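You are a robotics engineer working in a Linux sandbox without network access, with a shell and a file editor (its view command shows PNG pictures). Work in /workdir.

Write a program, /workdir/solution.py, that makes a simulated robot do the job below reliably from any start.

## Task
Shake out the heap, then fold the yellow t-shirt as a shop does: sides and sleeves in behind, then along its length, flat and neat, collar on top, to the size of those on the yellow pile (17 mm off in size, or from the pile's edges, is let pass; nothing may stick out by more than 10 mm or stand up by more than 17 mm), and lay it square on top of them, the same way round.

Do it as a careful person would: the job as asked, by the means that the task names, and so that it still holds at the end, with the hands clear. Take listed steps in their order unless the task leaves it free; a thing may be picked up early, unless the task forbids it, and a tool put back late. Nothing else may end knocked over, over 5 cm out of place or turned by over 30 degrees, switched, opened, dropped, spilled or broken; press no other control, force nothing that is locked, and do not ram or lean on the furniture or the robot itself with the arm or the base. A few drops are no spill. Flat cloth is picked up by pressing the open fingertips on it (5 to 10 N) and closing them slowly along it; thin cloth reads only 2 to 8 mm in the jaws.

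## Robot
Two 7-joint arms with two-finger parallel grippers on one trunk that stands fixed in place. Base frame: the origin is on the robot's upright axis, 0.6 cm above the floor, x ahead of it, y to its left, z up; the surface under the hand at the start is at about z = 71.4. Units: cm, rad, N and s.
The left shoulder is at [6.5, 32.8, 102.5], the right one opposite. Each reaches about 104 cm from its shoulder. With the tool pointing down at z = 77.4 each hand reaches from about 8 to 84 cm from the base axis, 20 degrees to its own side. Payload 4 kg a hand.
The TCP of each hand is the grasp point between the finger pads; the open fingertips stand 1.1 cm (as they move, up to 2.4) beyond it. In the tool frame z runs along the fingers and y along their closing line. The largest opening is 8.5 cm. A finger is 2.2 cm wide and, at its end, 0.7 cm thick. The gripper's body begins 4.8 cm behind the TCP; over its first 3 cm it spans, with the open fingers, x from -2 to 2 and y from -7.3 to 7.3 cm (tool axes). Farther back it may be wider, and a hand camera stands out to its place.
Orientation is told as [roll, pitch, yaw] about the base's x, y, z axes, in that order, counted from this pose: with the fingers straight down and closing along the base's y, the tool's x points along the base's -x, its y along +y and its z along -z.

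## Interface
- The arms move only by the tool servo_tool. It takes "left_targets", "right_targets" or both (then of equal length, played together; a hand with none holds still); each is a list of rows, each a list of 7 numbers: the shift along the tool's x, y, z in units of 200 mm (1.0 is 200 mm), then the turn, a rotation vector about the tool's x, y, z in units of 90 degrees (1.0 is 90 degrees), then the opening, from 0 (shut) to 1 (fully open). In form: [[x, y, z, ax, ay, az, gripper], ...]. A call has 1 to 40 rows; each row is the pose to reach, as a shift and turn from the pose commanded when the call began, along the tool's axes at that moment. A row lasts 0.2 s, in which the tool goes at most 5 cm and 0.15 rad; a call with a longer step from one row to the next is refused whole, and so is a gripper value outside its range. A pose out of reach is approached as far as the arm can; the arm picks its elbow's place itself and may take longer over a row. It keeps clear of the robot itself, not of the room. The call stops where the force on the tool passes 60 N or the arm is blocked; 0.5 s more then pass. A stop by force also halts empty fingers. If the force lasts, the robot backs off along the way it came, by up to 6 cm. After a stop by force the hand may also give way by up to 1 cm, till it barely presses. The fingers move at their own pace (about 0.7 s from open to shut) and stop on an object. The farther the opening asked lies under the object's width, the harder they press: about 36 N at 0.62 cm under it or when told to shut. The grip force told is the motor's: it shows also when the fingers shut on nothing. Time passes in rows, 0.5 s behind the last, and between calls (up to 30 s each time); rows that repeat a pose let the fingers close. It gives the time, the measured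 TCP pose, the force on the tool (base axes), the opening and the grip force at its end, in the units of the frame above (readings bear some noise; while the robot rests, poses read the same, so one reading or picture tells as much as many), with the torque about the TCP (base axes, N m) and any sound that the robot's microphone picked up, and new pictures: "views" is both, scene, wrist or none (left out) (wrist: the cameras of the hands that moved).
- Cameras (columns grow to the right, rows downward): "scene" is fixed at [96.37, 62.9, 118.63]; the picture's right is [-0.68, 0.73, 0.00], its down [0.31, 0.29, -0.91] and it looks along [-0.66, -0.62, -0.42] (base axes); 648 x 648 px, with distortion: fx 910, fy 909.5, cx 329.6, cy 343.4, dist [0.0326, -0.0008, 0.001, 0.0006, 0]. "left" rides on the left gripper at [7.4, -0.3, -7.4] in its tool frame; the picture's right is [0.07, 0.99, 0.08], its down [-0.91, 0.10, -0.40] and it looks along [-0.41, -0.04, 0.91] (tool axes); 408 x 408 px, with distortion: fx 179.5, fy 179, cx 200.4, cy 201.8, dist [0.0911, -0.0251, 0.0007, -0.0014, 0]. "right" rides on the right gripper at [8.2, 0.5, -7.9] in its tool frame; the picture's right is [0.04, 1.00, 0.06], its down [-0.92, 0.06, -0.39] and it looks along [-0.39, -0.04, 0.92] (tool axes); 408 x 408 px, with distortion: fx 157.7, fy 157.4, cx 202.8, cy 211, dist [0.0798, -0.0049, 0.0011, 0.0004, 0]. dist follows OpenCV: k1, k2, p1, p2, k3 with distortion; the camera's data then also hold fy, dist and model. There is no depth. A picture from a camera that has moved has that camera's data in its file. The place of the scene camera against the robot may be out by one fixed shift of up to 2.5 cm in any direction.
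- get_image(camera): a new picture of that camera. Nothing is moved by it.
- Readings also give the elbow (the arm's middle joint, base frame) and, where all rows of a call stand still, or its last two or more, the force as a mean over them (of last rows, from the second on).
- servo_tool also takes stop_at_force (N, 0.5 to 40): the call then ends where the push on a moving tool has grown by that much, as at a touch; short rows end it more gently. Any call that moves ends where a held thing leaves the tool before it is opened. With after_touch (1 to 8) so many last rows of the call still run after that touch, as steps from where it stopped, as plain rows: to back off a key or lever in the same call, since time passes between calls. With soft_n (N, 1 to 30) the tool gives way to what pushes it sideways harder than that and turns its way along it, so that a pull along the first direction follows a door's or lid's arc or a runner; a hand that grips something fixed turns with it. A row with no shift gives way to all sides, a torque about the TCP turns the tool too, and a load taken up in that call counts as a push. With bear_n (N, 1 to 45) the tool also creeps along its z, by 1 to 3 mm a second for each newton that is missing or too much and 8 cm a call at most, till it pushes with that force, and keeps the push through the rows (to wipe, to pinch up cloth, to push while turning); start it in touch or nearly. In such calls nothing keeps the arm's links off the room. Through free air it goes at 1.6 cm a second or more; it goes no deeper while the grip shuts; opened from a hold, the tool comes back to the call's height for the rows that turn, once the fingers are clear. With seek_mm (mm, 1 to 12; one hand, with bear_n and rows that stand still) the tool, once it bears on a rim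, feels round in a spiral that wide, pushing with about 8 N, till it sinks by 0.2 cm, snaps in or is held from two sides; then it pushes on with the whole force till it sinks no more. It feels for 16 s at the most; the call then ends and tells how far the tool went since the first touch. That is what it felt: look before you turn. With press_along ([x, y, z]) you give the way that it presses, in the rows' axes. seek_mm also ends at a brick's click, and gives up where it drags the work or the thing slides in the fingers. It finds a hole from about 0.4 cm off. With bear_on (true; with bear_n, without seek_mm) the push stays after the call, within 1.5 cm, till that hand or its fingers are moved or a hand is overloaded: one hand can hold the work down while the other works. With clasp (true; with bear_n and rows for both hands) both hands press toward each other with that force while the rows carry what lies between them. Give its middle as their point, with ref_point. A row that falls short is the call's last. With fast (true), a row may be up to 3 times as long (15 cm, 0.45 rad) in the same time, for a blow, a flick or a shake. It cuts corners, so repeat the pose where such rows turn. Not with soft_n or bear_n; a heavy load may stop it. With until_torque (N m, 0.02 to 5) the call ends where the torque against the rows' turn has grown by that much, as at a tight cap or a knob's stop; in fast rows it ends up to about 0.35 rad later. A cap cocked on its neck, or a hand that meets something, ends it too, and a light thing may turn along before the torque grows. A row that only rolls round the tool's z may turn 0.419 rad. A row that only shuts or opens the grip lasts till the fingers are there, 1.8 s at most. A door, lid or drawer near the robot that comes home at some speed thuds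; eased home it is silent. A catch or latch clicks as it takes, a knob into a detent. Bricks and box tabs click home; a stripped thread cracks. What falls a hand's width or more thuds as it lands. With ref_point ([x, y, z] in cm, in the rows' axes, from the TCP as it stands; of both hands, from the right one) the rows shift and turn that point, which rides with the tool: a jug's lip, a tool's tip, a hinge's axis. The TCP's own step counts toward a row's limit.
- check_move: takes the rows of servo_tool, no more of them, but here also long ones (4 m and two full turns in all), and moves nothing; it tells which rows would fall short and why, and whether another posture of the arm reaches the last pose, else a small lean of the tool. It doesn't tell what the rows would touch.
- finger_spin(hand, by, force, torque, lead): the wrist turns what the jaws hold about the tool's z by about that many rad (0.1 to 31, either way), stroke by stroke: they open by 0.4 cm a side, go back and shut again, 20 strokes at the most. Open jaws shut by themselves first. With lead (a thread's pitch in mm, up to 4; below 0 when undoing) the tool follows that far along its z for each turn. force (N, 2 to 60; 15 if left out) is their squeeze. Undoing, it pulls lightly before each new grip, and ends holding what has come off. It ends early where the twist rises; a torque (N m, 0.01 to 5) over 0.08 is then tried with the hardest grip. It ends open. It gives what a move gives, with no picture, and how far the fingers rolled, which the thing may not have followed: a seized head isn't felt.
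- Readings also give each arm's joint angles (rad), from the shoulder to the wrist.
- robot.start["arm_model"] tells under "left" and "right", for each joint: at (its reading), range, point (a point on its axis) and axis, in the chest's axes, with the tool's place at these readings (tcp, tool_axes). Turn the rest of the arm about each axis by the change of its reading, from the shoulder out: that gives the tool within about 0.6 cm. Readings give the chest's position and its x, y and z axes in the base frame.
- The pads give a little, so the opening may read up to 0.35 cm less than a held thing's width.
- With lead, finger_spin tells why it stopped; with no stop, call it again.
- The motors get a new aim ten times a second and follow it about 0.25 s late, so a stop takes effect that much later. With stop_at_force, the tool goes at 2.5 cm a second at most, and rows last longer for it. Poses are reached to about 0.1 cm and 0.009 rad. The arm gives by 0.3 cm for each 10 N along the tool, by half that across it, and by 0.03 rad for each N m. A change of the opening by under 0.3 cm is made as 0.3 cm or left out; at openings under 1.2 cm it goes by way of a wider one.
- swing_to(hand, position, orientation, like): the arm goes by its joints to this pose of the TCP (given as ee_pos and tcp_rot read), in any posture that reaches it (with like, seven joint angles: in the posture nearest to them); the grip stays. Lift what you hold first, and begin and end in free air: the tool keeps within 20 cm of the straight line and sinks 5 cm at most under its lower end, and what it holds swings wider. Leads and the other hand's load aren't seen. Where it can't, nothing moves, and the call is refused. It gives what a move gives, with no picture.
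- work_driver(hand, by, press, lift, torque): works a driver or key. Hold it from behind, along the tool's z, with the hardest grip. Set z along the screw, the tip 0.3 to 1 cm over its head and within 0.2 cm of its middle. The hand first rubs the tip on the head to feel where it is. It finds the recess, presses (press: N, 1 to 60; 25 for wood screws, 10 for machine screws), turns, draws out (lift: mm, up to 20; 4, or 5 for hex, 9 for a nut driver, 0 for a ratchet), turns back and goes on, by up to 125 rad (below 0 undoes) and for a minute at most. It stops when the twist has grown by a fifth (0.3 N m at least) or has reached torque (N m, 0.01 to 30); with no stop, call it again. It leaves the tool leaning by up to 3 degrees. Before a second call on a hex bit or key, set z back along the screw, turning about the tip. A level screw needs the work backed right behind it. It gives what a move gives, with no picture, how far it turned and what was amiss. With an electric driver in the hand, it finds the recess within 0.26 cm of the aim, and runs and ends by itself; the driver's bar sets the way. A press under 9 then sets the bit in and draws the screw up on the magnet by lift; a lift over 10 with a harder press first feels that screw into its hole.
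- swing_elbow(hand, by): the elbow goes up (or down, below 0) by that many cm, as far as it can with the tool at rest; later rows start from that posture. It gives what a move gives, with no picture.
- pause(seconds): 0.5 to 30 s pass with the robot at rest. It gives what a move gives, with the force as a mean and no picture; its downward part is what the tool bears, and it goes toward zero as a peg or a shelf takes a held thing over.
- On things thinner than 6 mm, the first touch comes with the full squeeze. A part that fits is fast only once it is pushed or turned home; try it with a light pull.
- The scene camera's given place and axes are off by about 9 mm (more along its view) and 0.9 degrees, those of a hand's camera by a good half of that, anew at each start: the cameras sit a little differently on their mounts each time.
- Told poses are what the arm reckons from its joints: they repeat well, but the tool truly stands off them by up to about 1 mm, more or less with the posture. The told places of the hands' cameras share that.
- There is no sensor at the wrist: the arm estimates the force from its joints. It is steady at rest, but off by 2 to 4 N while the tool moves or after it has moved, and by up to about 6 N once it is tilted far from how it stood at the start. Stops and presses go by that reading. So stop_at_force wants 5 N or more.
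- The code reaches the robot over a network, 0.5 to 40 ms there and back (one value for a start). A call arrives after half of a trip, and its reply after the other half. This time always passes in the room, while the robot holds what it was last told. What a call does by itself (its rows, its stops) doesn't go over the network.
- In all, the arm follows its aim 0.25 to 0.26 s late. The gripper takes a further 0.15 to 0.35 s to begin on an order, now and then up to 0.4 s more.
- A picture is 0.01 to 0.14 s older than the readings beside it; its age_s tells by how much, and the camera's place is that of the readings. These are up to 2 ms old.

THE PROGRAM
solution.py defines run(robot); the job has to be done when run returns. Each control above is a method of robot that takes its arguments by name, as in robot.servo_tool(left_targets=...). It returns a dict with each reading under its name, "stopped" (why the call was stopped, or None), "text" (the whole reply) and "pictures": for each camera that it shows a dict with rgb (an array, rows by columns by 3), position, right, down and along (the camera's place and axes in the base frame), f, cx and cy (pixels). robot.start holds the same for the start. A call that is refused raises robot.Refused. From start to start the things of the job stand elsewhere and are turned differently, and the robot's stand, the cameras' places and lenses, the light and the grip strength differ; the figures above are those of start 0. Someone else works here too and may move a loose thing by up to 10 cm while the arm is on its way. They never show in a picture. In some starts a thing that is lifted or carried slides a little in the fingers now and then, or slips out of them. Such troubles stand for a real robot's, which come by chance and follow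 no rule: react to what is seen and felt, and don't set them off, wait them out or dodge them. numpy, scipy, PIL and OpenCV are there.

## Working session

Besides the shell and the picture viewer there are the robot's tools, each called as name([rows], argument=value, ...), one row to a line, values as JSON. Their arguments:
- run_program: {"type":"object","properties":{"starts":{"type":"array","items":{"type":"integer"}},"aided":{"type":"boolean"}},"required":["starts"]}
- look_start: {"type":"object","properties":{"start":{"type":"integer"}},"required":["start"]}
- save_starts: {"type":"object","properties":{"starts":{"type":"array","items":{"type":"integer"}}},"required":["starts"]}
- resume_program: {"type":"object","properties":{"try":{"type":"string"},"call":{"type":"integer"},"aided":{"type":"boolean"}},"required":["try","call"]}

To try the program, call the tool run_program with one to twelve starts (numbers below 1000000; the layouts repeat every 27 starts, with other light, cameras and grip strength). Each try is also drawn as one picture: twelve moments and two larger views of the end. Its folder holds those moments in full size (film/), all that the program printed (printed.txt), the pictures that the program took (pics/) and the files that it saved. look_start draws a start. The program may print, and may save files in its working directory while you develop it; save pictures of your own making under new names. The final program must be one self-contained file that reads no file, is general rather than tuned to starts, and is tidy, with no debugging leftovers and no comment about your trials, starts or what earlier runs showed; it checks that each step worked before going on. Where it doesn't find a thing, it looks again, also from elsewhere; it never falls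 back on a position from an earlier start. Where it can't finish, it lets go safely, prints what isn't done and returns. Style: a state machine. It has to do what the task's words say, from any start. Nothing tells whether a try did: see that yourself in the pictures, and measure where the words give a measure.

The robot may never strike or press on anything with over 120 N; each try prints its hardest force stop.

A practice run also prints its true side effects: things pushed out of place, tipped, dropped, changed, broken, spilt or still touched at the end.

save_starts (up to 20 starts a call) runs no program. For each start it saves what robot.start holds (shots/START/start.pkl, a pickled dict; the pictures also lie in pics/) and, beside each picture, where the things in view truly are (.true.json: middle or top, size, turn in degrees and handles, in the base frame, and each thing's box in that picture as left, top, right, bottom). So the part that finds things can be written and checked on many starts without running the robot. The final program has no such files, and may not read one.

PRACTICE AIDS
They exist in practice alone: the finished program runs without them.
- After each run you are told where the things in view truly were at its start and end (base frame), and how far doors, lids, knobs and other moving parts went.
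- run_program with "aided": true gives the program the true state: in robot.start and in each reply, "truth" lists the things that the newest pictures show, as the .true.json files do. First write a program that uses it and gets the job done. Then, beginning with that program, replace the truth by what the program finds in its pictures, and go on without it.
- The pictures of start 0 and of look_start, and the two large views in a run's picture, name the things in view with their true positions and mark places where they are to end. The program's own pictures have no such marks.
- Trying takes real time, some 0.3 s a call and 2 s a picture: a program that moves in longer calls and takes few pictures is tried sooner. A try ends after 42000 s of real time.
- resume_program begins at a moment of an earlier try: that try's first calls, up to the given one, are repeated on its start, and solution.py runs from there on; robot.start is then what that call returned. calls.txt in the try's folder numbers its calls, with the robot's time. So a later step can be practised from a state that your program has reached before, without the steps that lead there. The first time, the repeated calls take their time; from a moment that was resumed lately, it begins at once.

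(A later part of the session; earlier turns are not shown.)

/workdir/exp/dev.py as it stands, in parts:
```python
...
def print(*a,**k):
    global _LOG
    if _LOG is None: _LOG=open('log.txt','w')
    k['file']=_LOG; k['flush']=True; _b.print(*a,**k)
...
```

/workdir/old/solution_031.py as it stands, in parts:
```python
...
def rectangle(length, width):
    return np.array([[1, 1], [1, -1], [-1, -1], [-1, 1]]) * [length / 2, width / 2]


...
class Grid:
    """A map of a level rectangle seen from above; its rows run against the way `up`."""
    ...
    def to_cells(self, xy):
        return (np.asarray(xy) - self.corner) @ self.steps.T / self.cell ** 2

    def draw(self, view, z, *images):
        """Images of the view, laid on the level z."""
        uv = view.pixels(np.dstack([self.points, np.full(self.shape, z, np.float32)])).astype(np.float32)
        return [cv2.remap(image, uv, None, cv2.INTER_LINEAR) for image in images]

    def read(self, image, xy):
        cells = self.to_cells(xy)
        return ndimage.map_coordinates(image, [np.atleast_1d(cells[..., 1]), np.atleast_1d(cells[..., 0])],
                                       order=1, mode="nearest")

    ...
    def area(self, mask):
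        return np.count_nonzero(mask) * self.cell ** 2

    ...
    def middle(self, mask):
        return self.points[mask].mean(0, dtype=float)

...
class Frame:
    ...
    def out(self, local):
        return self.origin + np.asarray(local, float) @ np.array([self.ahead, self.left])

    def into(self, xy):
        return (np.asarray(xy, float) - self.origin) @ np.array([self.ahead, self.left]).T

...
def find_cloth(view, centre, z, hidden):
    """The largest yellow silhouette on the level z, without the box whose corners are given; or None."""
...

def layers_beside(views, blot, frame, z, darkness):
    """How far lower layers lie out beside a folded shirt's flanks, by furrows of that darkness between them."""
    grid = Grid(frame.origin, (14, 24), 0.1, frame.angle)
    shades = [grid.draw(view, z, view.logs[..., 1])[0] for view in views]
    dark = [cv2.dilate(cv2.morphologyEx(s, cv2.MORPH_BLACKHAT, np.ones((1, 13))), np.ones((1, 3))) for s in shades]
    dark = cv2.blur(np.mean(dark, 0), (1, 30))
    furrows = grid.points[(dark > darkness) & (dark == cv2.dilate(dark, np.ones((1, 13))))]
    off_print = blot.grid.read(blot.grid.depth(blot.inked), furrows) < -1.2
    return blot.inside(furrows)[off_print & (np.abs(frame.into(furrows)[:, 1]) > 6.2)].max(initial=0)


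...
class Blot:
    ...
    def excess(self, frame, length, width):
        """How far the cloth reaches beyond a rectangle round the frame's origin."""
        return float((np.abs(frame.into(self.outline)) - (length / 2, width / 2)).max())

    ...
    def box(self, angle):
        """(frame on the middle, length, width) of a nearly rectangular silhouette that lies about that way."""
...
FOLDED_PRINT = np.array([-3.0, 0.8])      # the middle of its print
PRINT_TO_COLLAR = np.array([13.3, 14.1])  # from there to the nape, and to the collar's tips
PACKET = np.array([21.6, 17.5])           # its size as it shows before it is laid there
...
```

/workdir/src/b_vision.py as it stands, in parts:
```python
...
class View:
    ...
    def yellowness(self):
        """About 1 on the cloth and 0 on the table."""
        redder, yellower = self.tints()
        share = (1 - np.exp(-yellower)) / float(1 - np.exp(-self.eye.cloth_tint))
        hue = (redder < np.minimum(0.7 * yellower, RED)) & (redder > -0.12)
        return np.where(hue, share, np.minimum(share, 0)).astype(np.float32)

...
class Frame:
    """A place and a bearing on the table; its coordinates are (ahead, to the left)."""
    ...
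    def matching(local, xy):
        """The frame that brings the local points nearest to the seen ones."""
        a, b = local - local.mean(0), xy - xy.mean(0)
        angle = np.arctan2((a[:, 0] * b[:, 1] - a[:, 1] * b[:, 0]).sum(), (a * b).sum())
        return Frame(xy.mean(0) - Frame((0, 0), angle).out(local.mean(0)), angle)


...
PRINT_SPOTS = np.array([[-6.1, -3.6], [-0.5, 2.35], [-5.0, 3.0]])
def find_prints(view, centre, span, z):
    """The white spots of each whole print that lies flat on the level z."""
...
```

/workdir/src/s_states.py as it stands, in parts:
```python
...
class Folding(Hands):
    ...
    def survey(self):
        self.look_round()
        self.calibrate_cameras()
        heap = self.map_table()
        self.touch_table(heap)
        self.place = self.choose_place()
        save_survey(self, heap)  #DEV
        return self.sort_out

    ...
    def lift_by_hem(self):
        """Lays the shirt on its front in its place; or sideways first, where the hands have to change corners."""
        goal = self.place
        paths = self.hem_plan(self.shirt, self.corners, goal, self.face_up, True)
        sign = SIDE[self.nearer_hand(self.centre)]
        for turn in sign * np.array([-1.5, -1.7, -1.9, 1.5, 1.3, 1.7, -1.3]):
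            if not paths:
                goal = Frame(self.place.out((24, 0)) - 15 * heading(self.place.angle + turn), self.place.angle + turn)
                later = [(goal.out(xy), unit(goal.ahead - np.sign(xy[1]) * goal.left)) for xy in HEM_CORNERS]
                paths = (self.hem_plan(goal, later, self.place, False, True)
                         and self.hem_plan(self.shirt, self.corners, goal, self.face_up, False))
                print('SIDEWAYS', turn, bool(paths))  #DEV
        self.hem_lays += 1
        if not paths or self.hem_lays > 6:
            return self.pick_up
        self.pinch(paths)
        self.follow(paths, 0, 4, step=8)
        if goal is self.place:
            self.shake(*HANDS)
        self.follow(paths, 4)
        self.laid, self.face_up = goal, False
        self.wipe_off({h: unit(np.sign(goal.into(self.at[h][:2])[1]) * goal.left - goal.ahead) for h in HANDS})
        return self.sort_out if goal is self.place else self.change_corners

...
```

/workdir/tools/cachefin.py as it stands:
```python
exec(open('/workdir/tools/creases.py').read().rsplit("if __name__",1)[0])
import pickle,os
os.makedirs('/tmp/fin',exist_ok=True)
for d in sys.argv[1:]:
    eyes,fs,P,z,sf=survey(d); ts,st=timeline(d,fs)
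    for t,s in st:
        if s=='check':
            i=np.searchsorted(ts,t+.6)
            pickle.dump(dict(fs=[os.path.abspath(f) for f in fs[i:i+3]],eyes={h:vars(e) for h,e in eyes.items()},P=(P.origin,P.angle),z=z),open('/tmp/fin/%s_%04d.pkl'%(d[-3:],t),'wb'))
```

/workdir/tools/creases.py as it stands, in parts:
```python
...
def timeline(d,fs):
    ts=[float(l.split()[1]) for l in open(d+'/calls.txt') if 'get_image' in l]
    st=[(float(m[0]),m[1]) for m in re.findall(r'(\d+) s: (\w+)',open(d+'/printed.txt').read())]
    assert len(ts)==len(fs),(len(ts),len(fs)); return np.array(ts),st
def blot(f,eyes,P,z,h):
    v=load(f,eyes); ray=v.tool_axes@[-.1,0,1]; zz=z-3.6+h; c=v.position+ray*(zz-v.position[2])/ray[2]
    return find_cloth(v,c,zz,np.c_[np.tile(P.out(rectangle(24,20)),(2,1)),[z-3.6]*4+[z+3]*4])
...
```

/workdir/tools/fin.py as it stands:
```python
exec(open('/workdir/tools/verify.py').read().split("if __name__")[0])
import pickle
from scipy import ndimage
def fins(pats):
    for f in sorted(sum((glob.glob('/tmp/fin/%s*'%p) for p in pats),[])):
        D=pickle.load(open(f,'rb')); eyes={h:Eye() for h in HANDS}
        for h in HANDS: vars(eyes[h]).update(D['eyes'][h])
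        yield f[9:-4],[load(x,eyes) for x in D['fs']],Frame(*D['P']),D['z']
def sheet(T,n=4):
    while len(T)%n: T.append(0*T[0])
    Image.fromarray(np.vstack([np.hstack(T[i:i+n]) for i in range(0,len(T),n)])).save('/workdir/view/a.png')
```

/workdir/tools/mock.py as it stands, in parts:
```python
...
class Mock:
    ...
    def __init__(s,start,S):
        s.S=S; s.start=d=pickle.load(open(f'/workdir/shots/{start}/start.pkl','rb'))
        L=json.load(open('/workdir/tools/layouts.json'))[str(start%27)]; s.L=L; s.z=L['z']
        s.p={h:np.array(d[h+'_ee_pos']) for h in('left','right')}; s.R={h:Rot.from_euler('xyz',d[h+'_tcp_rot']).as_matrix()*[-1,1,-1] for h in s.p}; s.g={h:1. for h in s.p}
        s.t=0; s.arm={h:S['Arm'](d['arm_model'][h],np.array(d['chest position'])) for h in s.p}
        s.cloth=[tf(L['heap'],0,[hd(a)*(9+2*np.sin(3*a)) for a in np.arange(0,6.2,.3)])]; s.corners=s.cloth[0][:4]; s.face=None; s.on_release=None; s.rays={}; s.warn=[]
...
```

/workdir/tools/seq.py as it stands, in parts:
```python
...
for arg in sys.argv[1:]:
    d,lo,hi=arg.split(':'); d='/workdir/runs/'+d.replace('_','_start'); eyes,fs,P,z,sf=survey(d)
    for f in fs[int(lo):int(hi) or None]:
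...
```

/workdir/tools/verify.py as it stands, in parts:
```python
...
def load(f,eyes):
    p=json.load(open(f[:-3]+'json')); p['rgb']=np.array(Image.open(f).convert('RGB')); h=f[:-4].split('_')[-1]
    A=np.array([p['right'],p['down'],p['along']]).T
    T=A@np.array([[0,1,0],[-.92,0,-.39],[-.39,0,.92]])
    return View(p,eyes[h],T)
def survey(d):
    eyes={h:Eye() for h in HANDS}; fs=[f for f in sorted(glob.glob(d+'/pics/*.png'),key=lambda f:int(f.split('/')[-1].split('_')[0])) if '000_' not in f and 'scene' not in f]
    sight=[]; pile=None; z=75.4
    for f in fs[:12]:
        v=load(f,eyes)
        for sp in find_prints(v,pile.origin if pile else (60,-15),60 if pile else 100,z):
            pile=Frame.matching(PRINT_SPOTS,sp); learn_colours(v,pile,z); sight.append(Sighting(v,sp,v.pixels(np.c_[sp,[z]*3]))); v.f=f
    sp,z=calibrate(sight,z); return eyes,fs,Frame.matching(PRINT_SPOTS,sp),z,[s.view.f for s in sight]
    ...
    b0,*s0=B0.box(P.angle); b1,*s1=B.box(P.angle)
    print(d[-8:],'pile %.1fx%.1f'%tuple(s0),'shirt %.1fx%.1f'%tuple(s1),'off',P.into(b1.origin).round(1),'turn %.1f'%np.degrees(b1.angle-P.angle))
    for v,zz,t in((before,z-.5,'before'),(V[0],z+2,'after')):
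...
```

View /workdir/view/a.png

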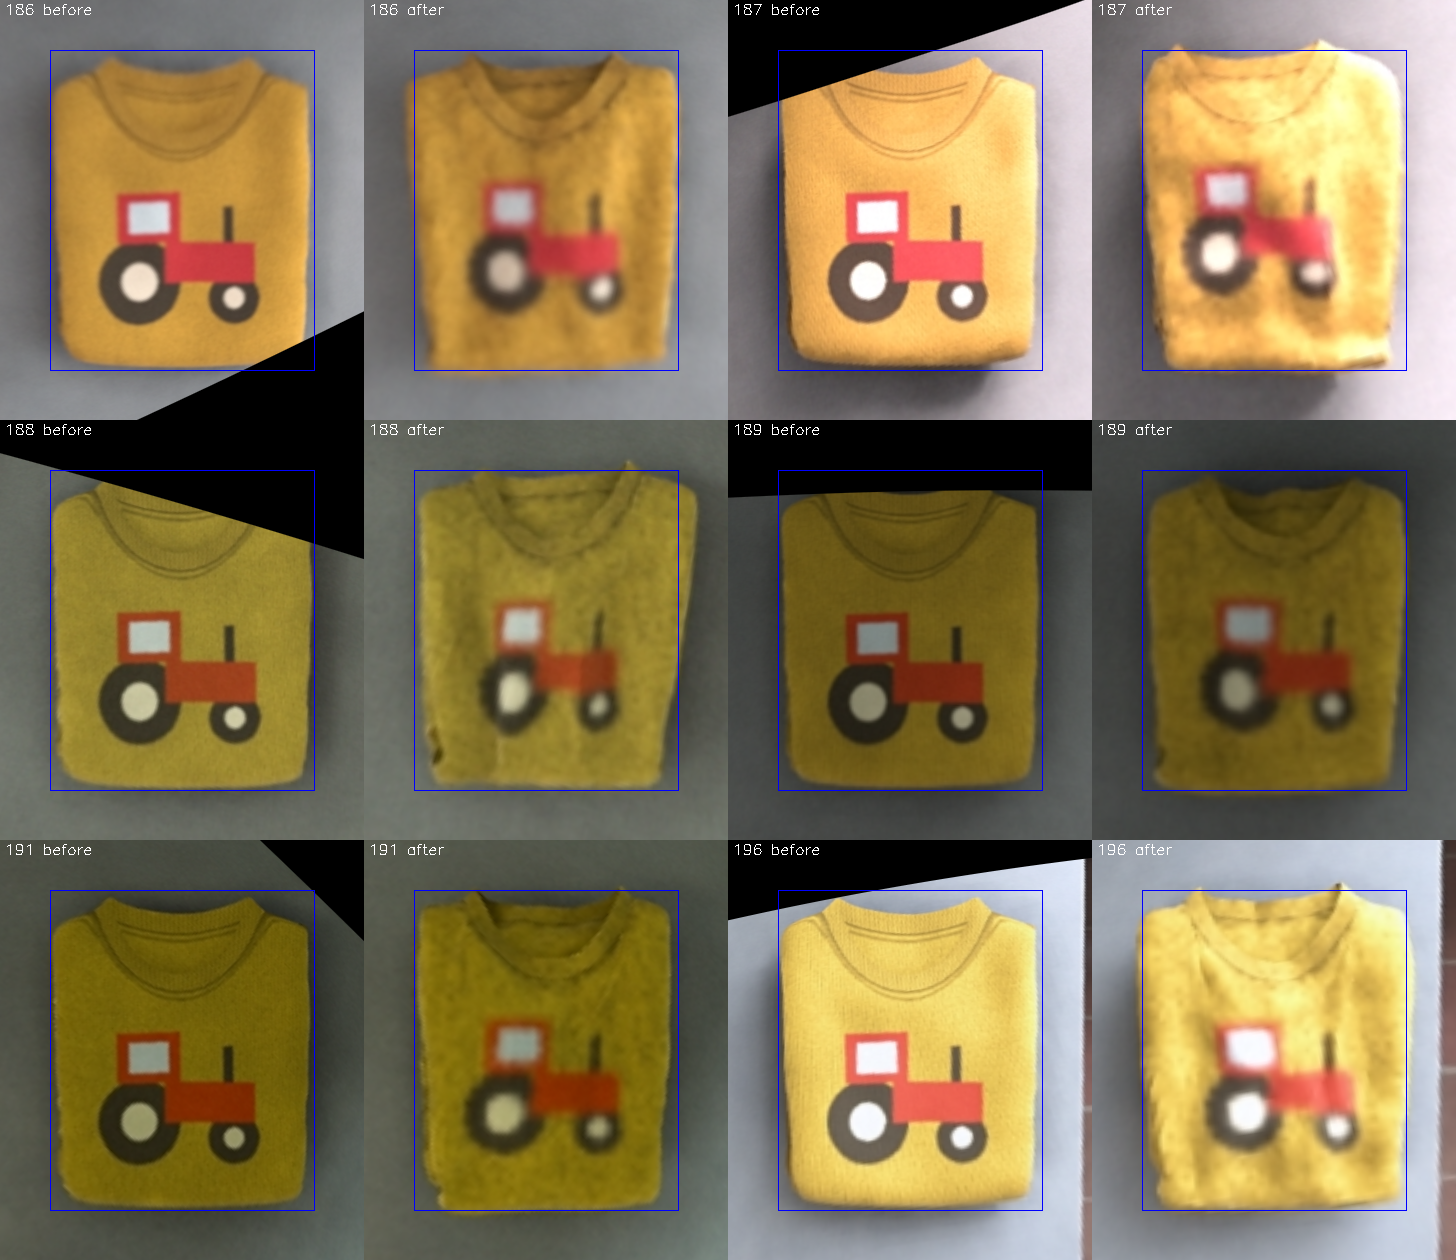

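```bash
cd /workdir && cat tools/creases.py; python3 tools/cachefin.py runs/031_start*; ls /tmp/fin
```

```text
exec(open('/workdir/tools/verify.py').read().split("if __name__")[0])
np.set_printoptions(precision=1,suppress=True,linewidth=200)
def timeline(d,fs):
    ts=[float(l.split()[1]) for l in open(d+'/calls.txt') if 'get_image' in l]
    st=[(float(m[0]),m[1]) for m in re.findall(r'(\d+) s: (\w+)',open(d+'/printed.txt').read())]
    assert len(ts)==len(fs),(len(ts),len(fs)); return np.array(ts),st
def blot(f,eyes,P,z,h):
    v=load(f,eyes); ray=v.tool_axes@[-.1,0,1]; zz=z-3.6+h; c=v.position+ray*(zz-v.position[2])/ray[2]
    return find_cloth(v,c,zz,np.c_[np.tile(P.out(rectangle(24,20)),(2,1)),[z-3.6]*4+[z+3]*4])
if __name__=='__main__':
 for d in sys.argv[1:]:
  eyes,fs,P,z,sf=survey(d); ts,st=timeline(d,fs)
  for k,(t,s) in enumerate(st):
    if s!='fold_first_side': continue
    i=np.searchsorted(ts,t+.6)-1; B=blot(fs[i],eyes,P,z,.3); F=B.fit(BODY_RIM,B.hem()[1])
    cuff=F.into(B.farthest(F.left,F.out(SLEEVE),7))
    B=blot(fs[i+1],eyes,P,z,.5); F1=B.fit(RIM[(RIM[:,1]<6.5)&(RIM[:,1]>-16)],F); a=B.flank(F1,CREASE)[:,1]
    out=[d[-3:],int(t),'cuff',cuff,'got',a-CREASE[:,1],'moved',F.into(F1.out([[0,0],[40,0]]))[:,1]]
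    if st[k+1][1]=='fold_second_side':
        cuff=F1.into(B.farthest(-F1.left,F1.out(SLEEVE*MIRROR),7)); B=blot(fs[i+2],eyes,P,z,.9)
        w=B.flank(F1,CREASE)[:,1]-B.flank(F1,CREASE*MIRROR)[:,1]; out+=['| cuff',cuff,'width',w-2*CREASE[:,1],'first',B.flank(F1,CREASE)[:,1]-a,'wmax %.1f'%np.ptp(B.box(F1.angle)[0].into(B.outline)[:,1])]
    print(*out)
162_0370.pkl
163_0343.pkl
164_0364.pkl
165_0457.pkl
166_0442.pkl
166_0821.pkl
167_0386.pkl
168_1247.pkl
169_0431.pkl
170_0309.pkl
170_0651.pkl
171_0306.pkl
172_0369.pkl
173_0600.pkl
174_0407.pkl
174_0758.pkl
174_1070.pkl
174_1476.pkl
175_0522.pkl
176_0728.pkl
177_0504.pkl
178_0410.pkl
179_0357.pkl
180_0500.pkl
181_0585.pkl
182_0728.pkl
183_0308.pkl
184_0443.pkl
185_0644.pkl
186_0354.pkl
187_0387.pkl
188_0574.pkl
188_0899.pkl
188_1378.pkl
189_0530.pklTraceback (most recent call last):
  File "/workdir/tools/cachefin.py", line 5, in <module>
    eyes,fs,P,z,sf=survey(d); ts,st=timeline(d,fs)
                                    ~~~~~~~~^^^^^^
  File "<string>", line 6, in timeline
AssertionError: (109, 108)
```

```bash
cd /workdir && sed -i "s/if '000_' not in f/if '\/000_' not in f/" tools/verify.py && python3 tools/cachefin.py runs/031_start19* runs/031_start2*; cat > /tmp/v.py <<'EOF'
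exec(open('/workdir/tools/fin.py').read())
S2=runpy.run_path('/workdir/old/solution_031.py')
T=[]
for n,V,P,z in fins(sys.argv[1:]):
    G=Grid(P.origin,(32,28),1/11,P.angle); im=G.draw(V[0],z+2,V[0].rgb)[0]
    im=np.clip(im*(150/np.median(im[100:250,100:200,0])),0,255).astype('u1')
    cv2.polylines(im,[G.to_cells(P.out(rectangle(22.9,18.7))).round().astype('i4')],True,(0,0,255),1)
    B=find_cloth(V[0],P.origin,z+2,None); F,*size=B.box(P.angle)
    m=P.into(B.grid.middle(B.inked)) if B.inked.any() else np.zeros(2); x,y=P.into(B.outline).T
    peep=np.percentile(x[(x>0)&(np.abs(y)<8)],[50,100])-m[0]-S2['PRINT_TO_COLLAR']
    print(n,'size',np.round(size,1),'off',P.into(F.origin).round(1),'turn %.1f'%np.degrees(F.angle-P.angle),'ink %.0f'%B.grid.area(B.inked),'motif',m.round(1),'peep',peep.round(1),'exc %.1f over %.1f wmax %.1f beside %.1f/%.1f'%(B.excess(F,*size),B.excess(P,22.9,18.7),np.ptp(y),S2['layers_beside'](V,B,F,z+2.8,.14),S2['layers_beside'](V,B,F,z+2.8,.2)))
    cv2.putText(im,n,(4,14),0,.5,(255,255,255),1); T.append(im)
sheet(T,5)
EOF
python3 /tmp/v.py 188 191 194 201 204 207 209 210
```

```text
188_0574 size [23.5 19.2] off [ 0.1 -0.3] turn -0.3 ink 52 motif [-3.1  0.2] peep [0.5 0.9] exc 0.7 over 1.3 wmax 20.6 beside 0.0/0.0
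188_0899 size [23.7 19.4] off [ 0.2 -0. ] turn 1.4 ink 50 motif [-3.7  0.5] peep [1.3 1.8] exc 0.5 over 0.9 wmax 20.3 beside 0.0/0.0
188_1378 size [23.5 18.5] off [ 0.4 -0.4] turn -4.0 ink 48 motif [-2.7  0.2] peep [0.4 0.4] exc 0.7 over 1.4 wmax 19.7 beside 0.0/0.0
191_1958 size [23.2 18.8] off [ 0.5 -0.5] turn -3.9 ink 58 motif [-1.2 -0.1] peep [-1.1 -0.5] exc 0.8 over 1.8 wmax 20.5 beside 0.0/0.0
191_2501 size [22.9 17.4] off [-0.1  0.2] turn -0.3 ink 59 motif [-2.7  0.6] peep [-0.2 -0.1] exc 0.4 over 0.1 wmax 18.1 beside 0.0/0.0
194_0588 size [23.5 18.8] off [-0.8  0.4] turn 0.2 ink 58 motif [-3.7  0.5] peep [0.4 0.6] exc 0.9 over 1.2 wmax 20.3 beside 0.0/0.0
194_1058 size [23.1 19.3] off [-0.4  0.4] turn 3.8 ink 59 motif [-3.3  0.3] peep [0.2 0.6] exc 0.8 over 1.7 wmax 20.7 beside 0.0/0.0
201_0430 size [22.8 17.7] off [-0.  -0.1] turn -0.2 ink 62 motif [-2.6  1.3] peep [-0.  -0.1] exc 0.5 over 0.2 wmax 18.7 beside 0.0/0.0
204_0537 size [22.6 18.5] off [-0.2  0.2] turn 0.1 ink 60 motif [-2.6  0.6] peep [-0.6 -0.4] exc 0.6 over 0.7 wmax 19.7 beside 0.0/0.0Traceback (most recent call last):
  File "/tmp/v.py", line 10, in <module>
    peep=np.percentile(x[(x>0)&(np.abs(y)<8)],[50,100])-m[0]-S2['PRINT_TO_COLLAR']
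         ~~~~~~~~~~~~~^^^^^^^^^^^^^^^^^^^^^^^^^^^^^^^^^
    return _quantile_unchecked(
        a, q, axis, out, overwrite_input, method, keepdims, weights)
    return _ureduce(a,
                    func=_quantile_ureduce_func,
    ...<5 lines>...
                    overwrite_input=overwrite_input,
                    method=method)
    r = func(a, **kwargs)
    result = _quantile(arr,
                       quantiles=q,
    ...<2 lines>...
                       out=out,
                       weights=wgt)
    slices_having_nans = np.isnan(arr[-1, ...])
                                  ~~~^^^^^^^^^
IndexError: index -1 is out of bounds for axis 0 with size 0
```

View /workdir/view/a.png

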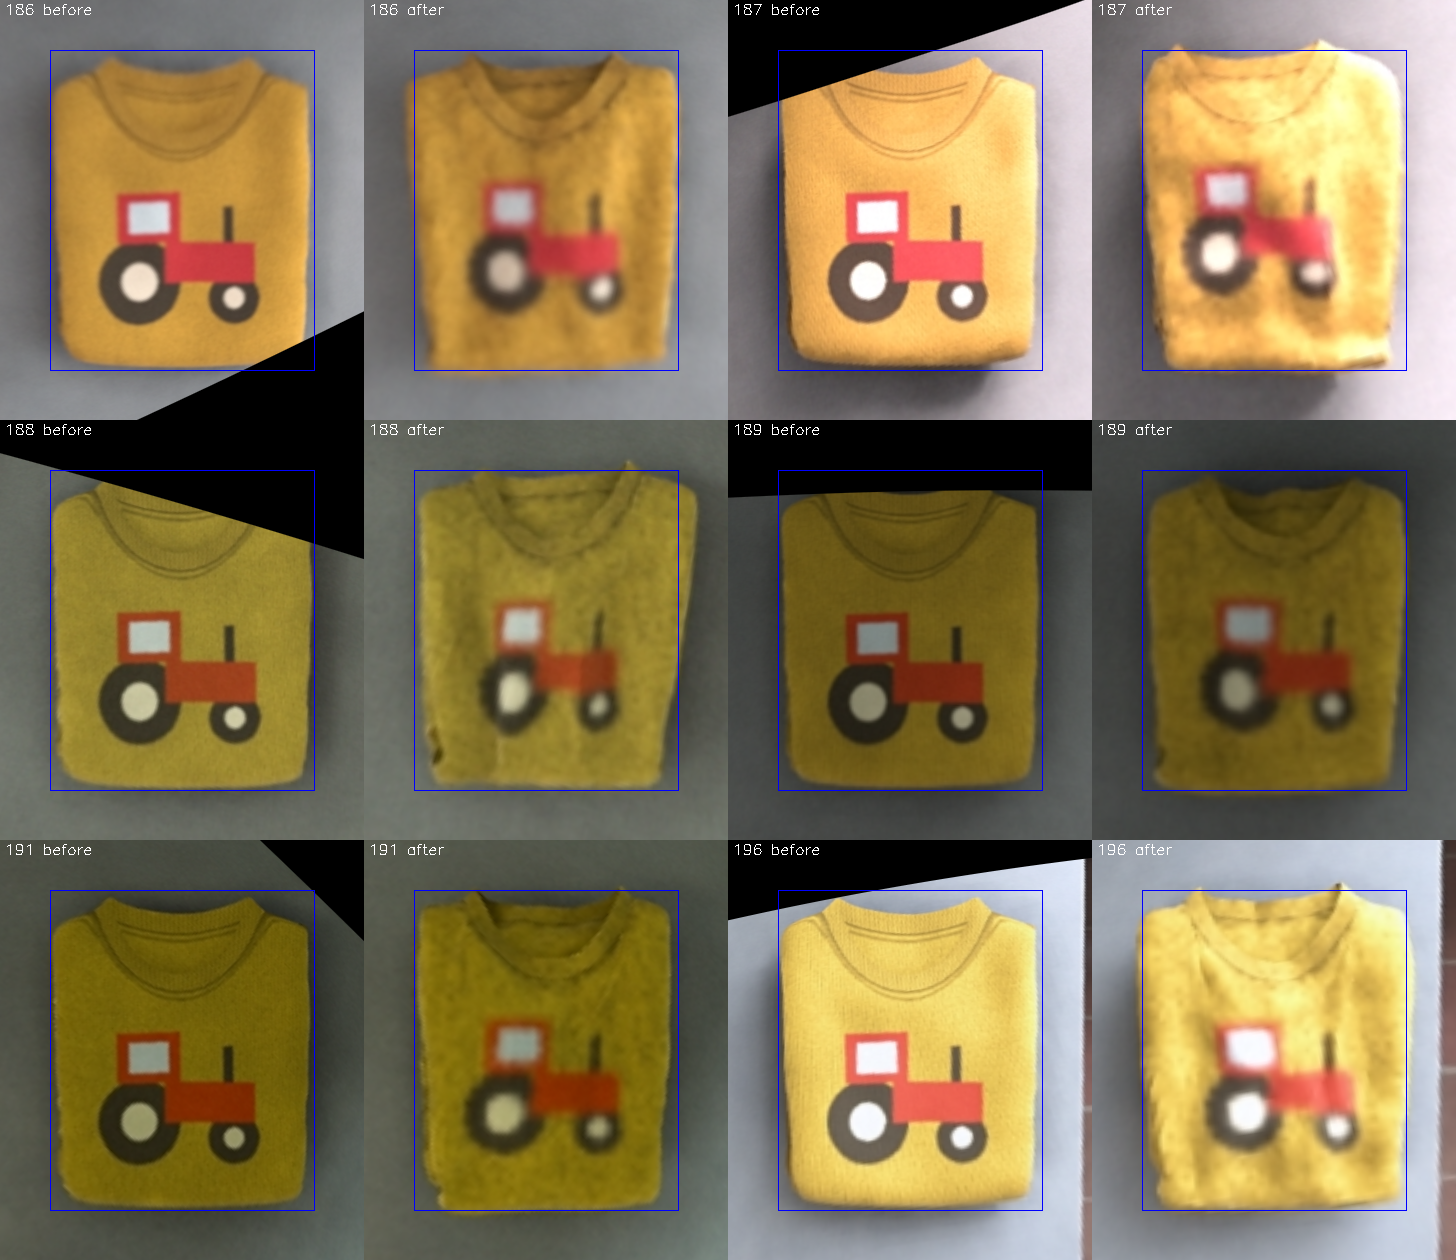

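```bash
cd /workdir && sed -i 's/np.percentile(x\[(x>0)&(np.abs(y)<8)\]/np.percentile(np.r_[x[(x>0)\&(np.abs(y)<8)],0]/' /tmp/v.py && python3 /tmp/v.py 188 191 194 201 204 207 209 210 | tail -11
```

```text
207_0346 size [35.  10.7] off [ -3.5 -30.6] turn 20.6 ink 0 motif [0. 0.] peep [-13.3 -14.1] exc 6.9 over 33.1 wmax 22.7 beside 0.0/0.0
207_0680 size [23.3 18.8] off [0.1 0.2] turn -0.4 ink 59 motif [-2.9  0.4] peep [0.1 0.5] exc 0.6 over 0.7 wmax 20.0 beside 0.0/0.0
207_0948 size [34.5  9. ] off [ -3.1 -31.4] turn 25.7 ink 0 motif [0. 0.] peep [-13.3 -14.1] exc 4.9 over 33.1 wmax 21.4 beside 0.0/0.0
207_1260 size [34.7 11.1] off [ -3.7 -30.4] turn 27.6 ink 0 motif [0. 0.] peep [-13.3 -14.1] exc 7.1 over 33.2 wmax 22.9 beside 0.0/0.0
207_1605 size [23.  18.4] off [-1.1 -0. ] turn 2.9 ink 58 motif [-3.1  0.5] peep [-0.7 -0.7] exc 0.5 over 1.2 wmax 19.4 beside 0.0/0.0
209_0355 size [23.  18.7] off [-0.6  0.3] turn -1.1 ink 61 motif [-2.6  0.7] peep [-0.8 -0.7] exc 0.8 over 0.8 wmax 20.1 beside 2.6/0.0
209_0778 size [23.1 18.7] off [-0.6  0.1] turn -0.1 ink 58 motif [-2.5 -0.4] peep [-0.7 -0.6] exc 0.6 over 0.7 wmax 19.7 beside 2.8/0.0
209_1280 size [22.9 19. ] off [0.  0.2] turn 4.0 ink 67 motif [-1.2  0.6] peep [-1.5 -1.4] exc 0.4 over 0.8 wmax 19.9 beside 1.0/1.0
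209_1592 size [23.7 19. ] off [-0.5 -0.3] turn 0.4 ink 62 motif [-2.7  0.4] peep [-0.5  0.1] exc 0.6 over 1.0 wmax 20.0 beside 0.5/0.0
210_0631 size [23.6 18.7] off [-0.2 -0.4] turn -3.6 ink 62 motif [-2.5  0.9] peep [-0.4 -0.2] exc 0.5 over 1.4 wmax 19.9 beside 0.0/0.0
210_1121 size [22.3 18. ] off [-2.2  1. ] turn 9.4 ink 57 motif [-4.5  1.5] peep [-1.1  0. ] exc 0.9 over 2.6 wmax 20.2 beside 0.0/0.0
```

View /workdir/view/a.png

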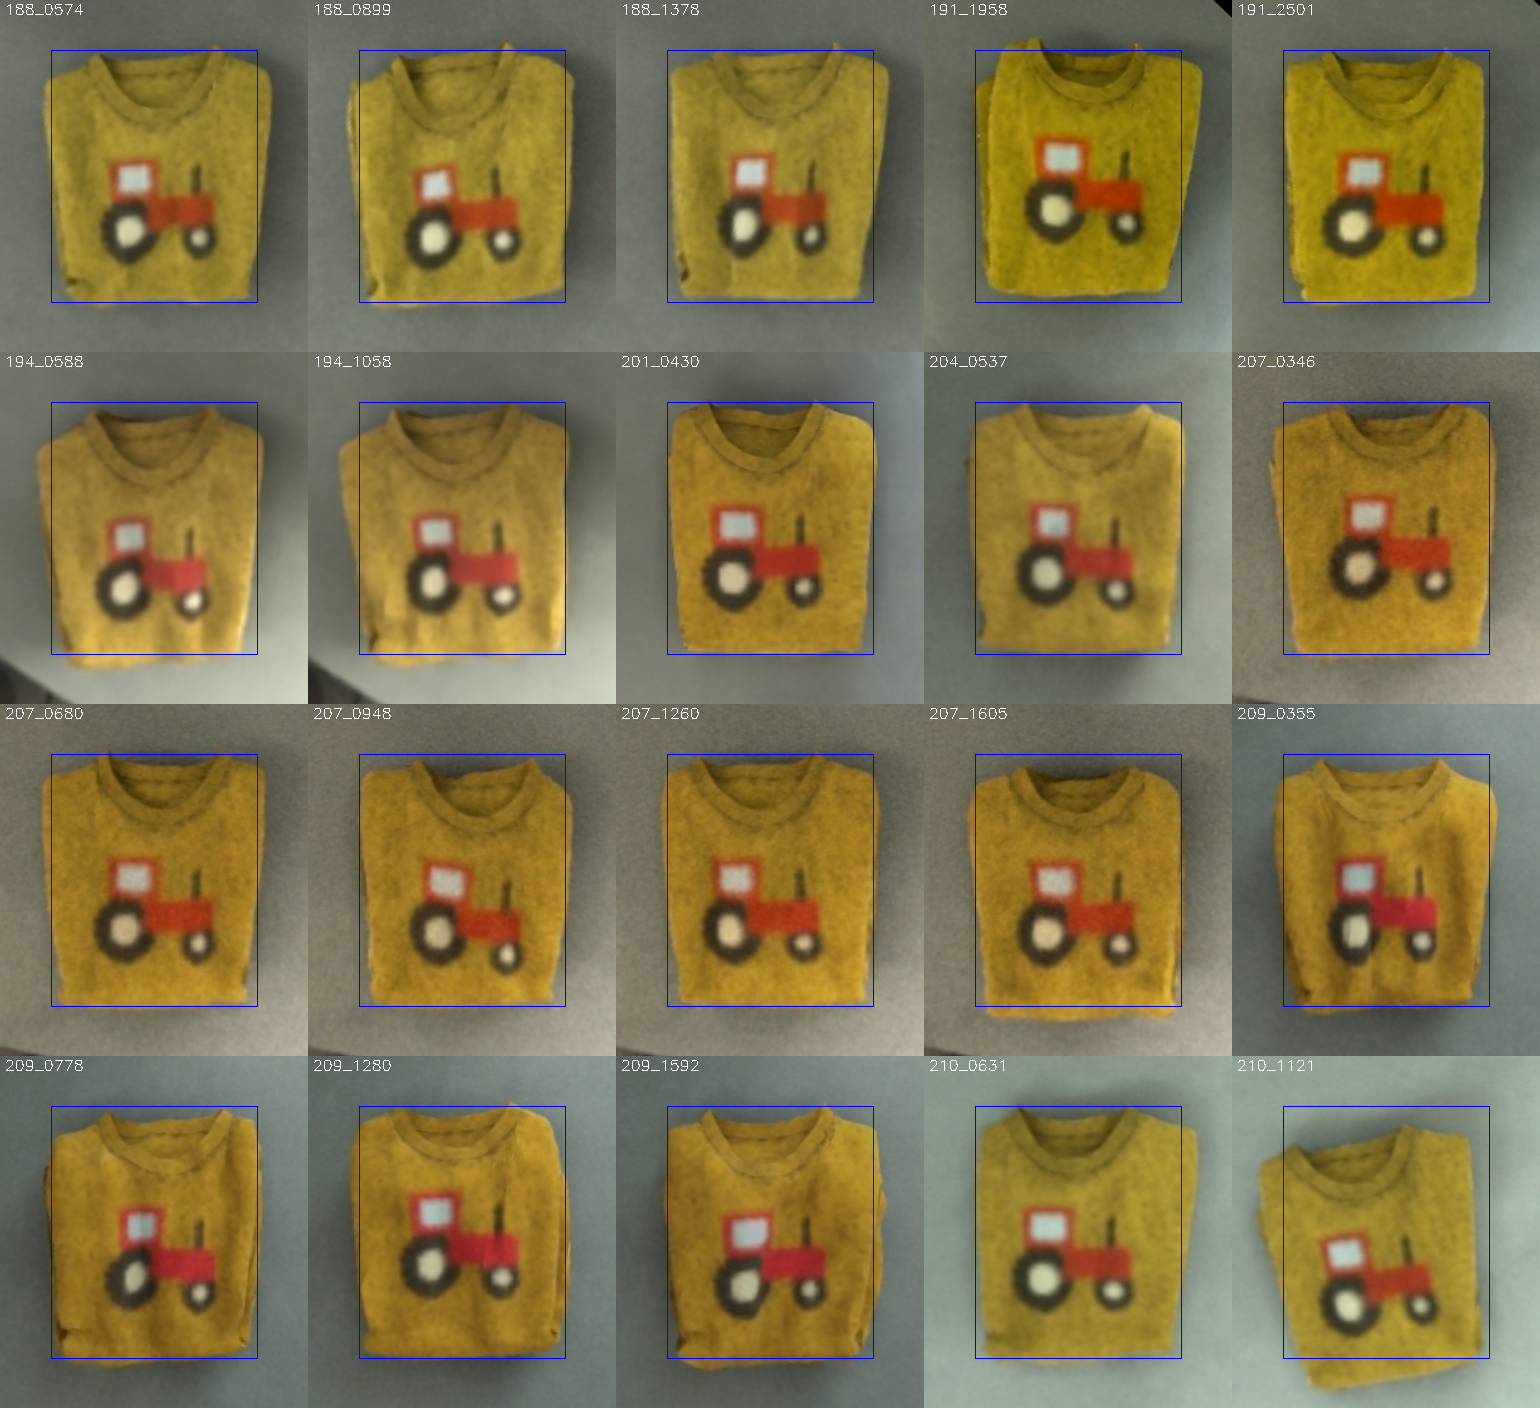

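```bash
cd /workdir && cat > /tmp/w.py <<'EOF'
exec(open('/workdir/tools/fin.py').read())
T=[]
for n,V,P,z in fins(['207_0346','207_0680']):
    v=V[0]; T.append(v.rgb.copy()); y=v.yellowness(); T.append(np.dstack([np.clip(y*200,0,255),(y>.55)*200,0*y]).astype('u1'))
sheet(T,4)
EOF
python3 /tmp/w.py; cat src/m_bench.py
```

```text
# ---------------------------------------------------------------- working at the table

PILE_HEIGHT = 3.6        # of the top shirt's print over the table, until both are measured
PILE_BOUNDS = np.array([24.5, 20.5])
SAFE = 16.0              # the height at which empty hands pass over everything on the table
SIDE = {"left": 1.0, "right": -1.0}


class Bench(Motion):
    """The robot at its table, and what it has found there."""

    def __init__(self, robot):
        super().__init__(robot)
        self.eye = {h: Eye() for h in HANDS}
        self.z = 71.8
        self.pile_z = self.z + PILE_HEIGHT
        self.pile = self.table = None
        self.centre = None
        self.sightings = []

    def picture(self, hand):
        view = View(self.robot.get_image(camera=hand)["pictures"][hand], self.eye[hand], self.axes(hand))
        view.eye.outer_slope = view.outer_slope()
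        return view

    def off_things(self, xy):
        """How far these places lie from the other things, with a margin round the pile."""
        beyond = np.abs(self.pile.into(xy)) - PILE_BOUNDS / 2
        off_pile = np.linalg.norm(np.maximum(beyond, 0), axis=-1) + np.minimum(beyond.max(-1), 0)
        return np.minimum(self.table.off_things(xy), off_pile)

    def follow_pile(self, view, least):
        """Tells whether the view shows the pile, and takes its place from there if that differs by so much."""
        for spots in find_prints(view, self.pile.origin, 56, self.pile_z):
            off = np.linalg.norm(self.pile.out(PRINT_SPOTS) - spots, axis=1).max()
            if off < 15:
                if off > least:
                    print('PILE MOVED', off)  #DEV
                    self.pile = Frame.matching(PRINT_SPOTS, spots)
                return True
        return False

    def parked(self, hand, busy):
        """Where a hand waits while the other works at the given place."""
        arm = self.arm[hand]
        bearing = SIDE[hand] * np.clip(SIDE[hand] * arm.bearing(busy) + 0.95, -0.2, 1.15)
        return pose(arm.shoulder[:2] + 42 * heading(bearing), self.z + 32, bearing, gap=self.at[hand][GAP])

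    def travel(self, goals, least=SAFE):
        """Takes empty hands to their goals or over them, as high as the arms leave each other room for."""
        def lifted(poses, lowest):
            for height in np.linspace(SAFE, lowest, 4):
                high = {h: self.raised(h, p, max(p[Z], self.z + height)) for h, p in poses.items()}
                if self.clearance(high) > 2:
                    break
            return high

        low = lifted({h: self.at[h] for h in goals if self.at[h][Z] < self.z + SAFE - 1}, 7.0)
        over = lifted(goals, least)
        stations = ([low] if low else []) + self.in_turn({**self.at, **low}, over)
        if not self.go(*stations, step=9):
            for h, p in over.items():
                if np.abs(self.at[h] - p)[:GAP].max() > 0.5:
                    self.swing(h, p)

    def in_turn(self, start, goals):
        """Stations to the goals: both hands at once, or one after the other where that leaves more room."""
        def room(stations):
            least, now = 6.0, start
            for station in stations:
                goal = {**now, **station}
                for t in (0.25, 0.5, 0.75, 1.0):
                    least = min(least, self.clearance({h: now[h] + t * (goal[h] - now[h]) for h in HANDS}))
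                now = goal
            return least

        singly = [{h: p} for h, p in goals.items()]
        return max([[goals], singly, singly[::-1]], key=room)

    def raised(self, hand, p, z):
        q = changed(p, z - p[Z])
        leant = self.arm[hand].leaning(q)
        return q if leant is None else leant

    def watch(self, hand, xy, z, distance, turn=0.0, aside=(0.0, 0.0), park=True):
        """A picture of a place from above, or None where the hand can't get there."""
        p = self.arm[hand].watching(np.r_[xy, z], distance, turn, aside)
        if p is None or p[Z] < self.z + 13:
            return None
        goals = {hand: p, other(hand): self.parked(other(hand), xy)} if park else {hand: p}
        if self.clearance(goals) < 3:
            return None
        self.travel(goals)
        for h in goals:
            if abs(self.reading[h + "_joint angles"][1] - self.arm[h].joints(goals[h])[1]) > 0.55:
                print('POSTURE', h, self.reading[h + "_joint angles"])  #DEV
                with suppress(self.robot.Refused):
                    self.swing(h, goals[h])
        self.rest()
        return self.picture(hand)

    def overlook(self, hand, xy, span, turn=0.0, park=True, aside=0.0):
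        """A picture that takes in so much of the table round a place, or None."""
        outer = self.eye[hand].outer_slope
        distance, middle = span / (outer + INNER_SLOPE), (outer - INNER_SLOPE) / 2
        return self.watch(hand, xy, self.z, distance, turn, (middle, aside), park)

    def nearer_hand(self, xy):
        return min(HANDS, key=lambda h: np.linalg.norm(self.arm[h].shoulder[:2] - xy))

    def look_round(self):
        """Finds the pile and the heap roughly."""
        for h in sorted(HANDS, key=lambda h: -SIDE[h] * self.at[h][Y]):
            self.swing(h, pose((42, 36 * SIDE[h]), self.z + 36, 0.0, gap=FULL_OPENING))
        views = []
        for hand, xy in (("left", (60, 20)), ("right", (60, -20)), ("right", (60, 10)), ("left", (60, -10)),
                         ("right", (48, -52)), ("left", (48, 52))):
            views.append(self.watch(hand, np.array(xy, float), self.z, 52))
            if views[-1] is None:
                views.pop()
                continue
            for spots in find_prints(views[-1], xy, 100, self.pile_z):
                self.pile = self.pile or Frame.matching(PRINT_SPOTS, spots)
            if self.pile and len(views) > 1:
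                for view in views:
                    learn_colours(view, self.pile, self.pile_z)
                self.centre = find_heap(views, self.pile, self.z)
                if self.centre is not None:
                    return
        raise Trouble("the heap and the pile weren't both found")

    def calibrate_cameras(self):
        """Looks at the pile's print from all sides, which fixes the cameras' mounts and the pile's place."""
        sightings = []
        for farther in (0, 5, -3):
            for hand in HANDS:
                for distance, turn, aside in ((30, 0, (0, 0)), (34, 1.2, (0, 0.3)), (42, 2.4, (0.1, -0.2)),
                                              (34, -1.2, (0, -0.3)), (29, -2.4, (0, 0))):
                    view = self.watch(hand, self.pile.origin, self.pile_z, distance + farther, turn, aside)
                    for spots in find_prints(view, self.pile.origin, 60, self.pile_z) if view else []:
                        self.pile = Frame.matching(PRINT_SPOTS, spots)
                        learn_colours(view, self.pile, self.pile_z)
                        sightings = [s for s in sightings if np.abs(s.spots - spots).max() < 4]
                        sightings.append(Sighting(view, spots, view.pixels(np.c_[spots, [self.pile_z] * 3])))
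            fit = calibrate(sightings, self.pile_z) if len(sightings) >= 6 else None
            if fit:
                self.pile, self.pile_z = Frame.matching(PRINT_SPOTS, fit[0]), fit[1]
                self.z, self.sightings = self.pile_z - PILE_HEIGHT, sightings
                return
            sightings = sightings[-3:]
        raise Trouble("the pile couldn't be measured")

    def map_table(self):
        views = [self.overlook(h, self.centre + farther * unit(self.centre), 58)
                 for h, farther in (("right", 5), ("right", -10), ("left", 5))]
        views = [v for v in views if v]
        heap = find_heap(views, self.pile, self.z)
        if heap is None:
            raise Trouble("the heap wasn't found again")
        self.table = table = Table(views, heap, self.z)
        grid = table.grid
        reach = np.max([np.linalg.norm(grid.points - self.arm[h].shoulder[:2], axis=2) for h in HANDS], 0)
        merit = np.minimum(table.room, 23) - 0.1 * reach
        self.centre = grid.points.reshape(-1, 2)[np.argmax(merit)].astype(float)
        return heap

    def touch_table(self, heap):
        """Feels the table's height beside the heap."""
        grid = self.table.grid
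        room = np.minimum(self.table.room, np.linalg.norm(grid.points - heap, axis=2) - 13)
        merit = np.minimum(room, 9) - 0.05 * np.linalg.norm(grid.points - 0.7 * self.centre, axis=2)
        xy = grid.points.reshape(-1, 2)[np.argmax(merit)].astype(float)
        hand = self.nearer_hand(xy)
        p = self.raised(hand, pose(xy, 0, self.arm[hand].bearing(xy), gap=1.5), self.z + 1.0)
        self.travel({hand: p, other(hand): self.parked(other(hand), xy)})
        self.go({hand: changed(p, 2)}, {hand: p, "step": 0.7})
        self.play({hand: [p] * 10}, bear_n=9)
        felt = fingertips(self.measured(hand))[:, 2].min()
        self.go({hand: changed(p, 6)})
        if abs(felt - self.z) < 1.0:
            self.z = felt
            fit = calibrate(self.sightings, self.pile_z, felt + PILE_HEIGHT)
            if fit:
                self.pile, self.pile_z = Frame.matching(PRINT_SPOTS, fit[0]), fit[1]
```

View /workdir/view/a.png

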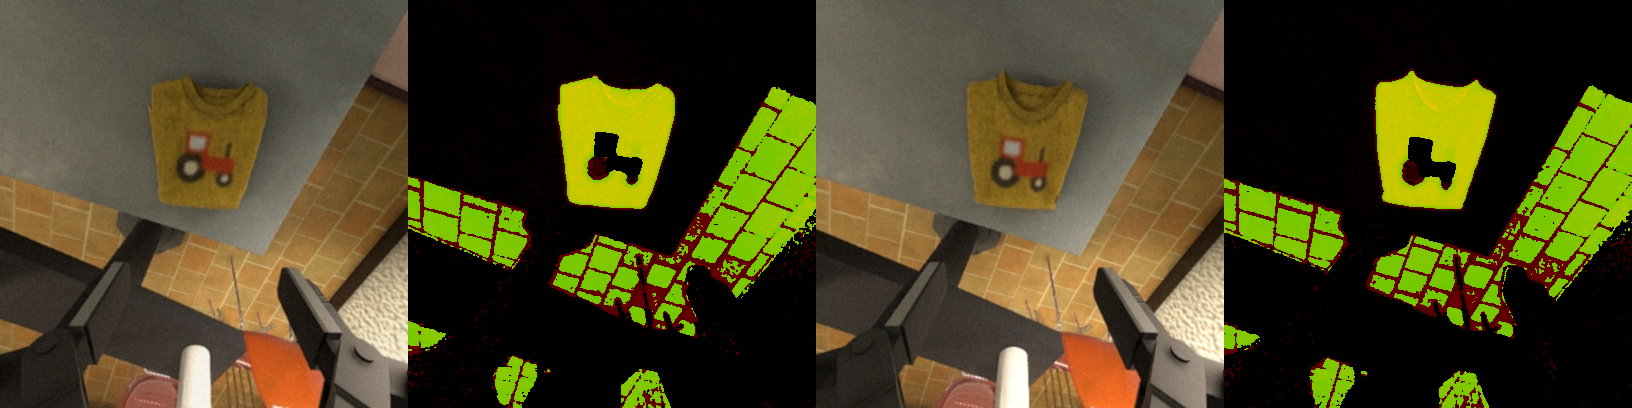

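```bash
cd /workdir && cat > tools/pilemove.py <<'EOF'
exec(open('/workdir/tools/creases.py').read().rsplit("if __name__",1)[0])
for d in sys.argv[1:]:
    eyes,fs,P,z,sf=survey(d); ts,st=timeline(d,fs); out=[]; last=None
    for f,t in zip(fs,ts):
        s=[n for a,n in st if a<=t-.3][-1]
        if s in('check',): continue
        v=load(f,eyes)
        for sp in find_prints(v,P.origin,50,z):
            F=Frame.matching(PRINT_SPOTS,sp); r=np.r_[P.into(F.origin),np.degrees(F.angle-P.angle)]
            if last is None or np.abs(r-last)[:2].max()>.5 or abs(r-last)[2]>2: out.append('%d %s %s'%(t,s,r.round(1))); last=r
    print(d[-3:],*out,sep=' | ')
EOF
python3 tools/pilemove.py runs/031_start{188,191,194,207,209,210} runs/030_start174; cat > tools/sorts.py <<'EOF'
# the shirt at each sort_out / change_corners of an unaided run
exec(open('/workdir/tools/creases.py').read().rsplit("if __name__",1)[0])
T=[]
for arg in sys.argv[1:]:
    d,lo,hi=arg.split(':'); d='/workdir/runs/'+d.replace('_','_start'); eyes,fs,P,z,sf=survey(d); ts,st=timeline(d,fs)
    E=json.load(open('/workdir/tools/layouts.json'))[str(int(d[-3:])%27)]['edge']
    for k,(t,s) in enumerate(st[:-1]):
        if s in('sort_out','change_corners') and int(lo)<=t<=int(hi):
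            f=fs[np.searchsorted(ts,st[k+1][0]+.6)-1]; v=load(f,eyes); B=blot(f,eyes,P,z,.3)
            if B is None: continue
            G=Grid(B.middle,(62,62),62/250,E[2]); im=G.draw(v,z-3.3,v.rgb)[0]; im=np.clip(im*(135/max(np.median(im[im.sum(2)>0]),1)),0,255).astype('u1')
            cv2.putText(im,'%s %d %s'%(d[-3:],t,st[k-1][1][-6:]),(4,14),0,.45,(255,0,0),1); cv2.putText(im,'%d > %s'%(B.area,st[k+1][1]),(4,244),0,.45,(0,0,255),1); T.append(im)
n=6
while len(T)%n: T.append(0*T[0])
Image.fromarray(np.vstack([np.hstack(T[i:i+n]) for i in range(0,len(T),n)])).save('/workdir/view/a.png')
EOF
python3 tools/sorts.py 031_210:100:2500
```

```text
188 | 20 survey [ 0.   0.  -0.2] | 908 take_back [-0.6  1.2  5.2] | 930 sort_out [ 0.  -0.1  0.2]
191 | 16 survey [0.  0.1 0.3] | 62 survey [0.7 0.8 2.2] | 66 survey [0.1 0.1 0.2] | 459 sort_out [0.4 0.7 1.9] | 2510 finish [ 0.8  0.8 -1. ]
194 | 20 survey [-0.  0.  0.]
207 | 16 survey [0.  0.  0.1] | 956 take_back [-0.7 -0.1 -4.9] | 982 sort_out [-0.  -0.2  0.1]
209 | 16 survey [0.  0.  0.1]
210 | 22 survey [ 0.   0.  -0.2] | 638 take_back [0.5 1.3 0.5] | 661 sort_out [ 0.3 -0.1  0.4] | 798 sort_out [-2.3  0.8 11.3]
174 | 23 survey [-0.   0.  -0.1] | 415 take_back [0.6 1.8 3.6] | 435 sort_out [0.  0.1 0.3] | 1078 take_back [0.4 1.9 1.2] | 1100 pick_up [0.  0.1 0.4] | 1484 finish [ 0.9  1.  -0. ]
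```

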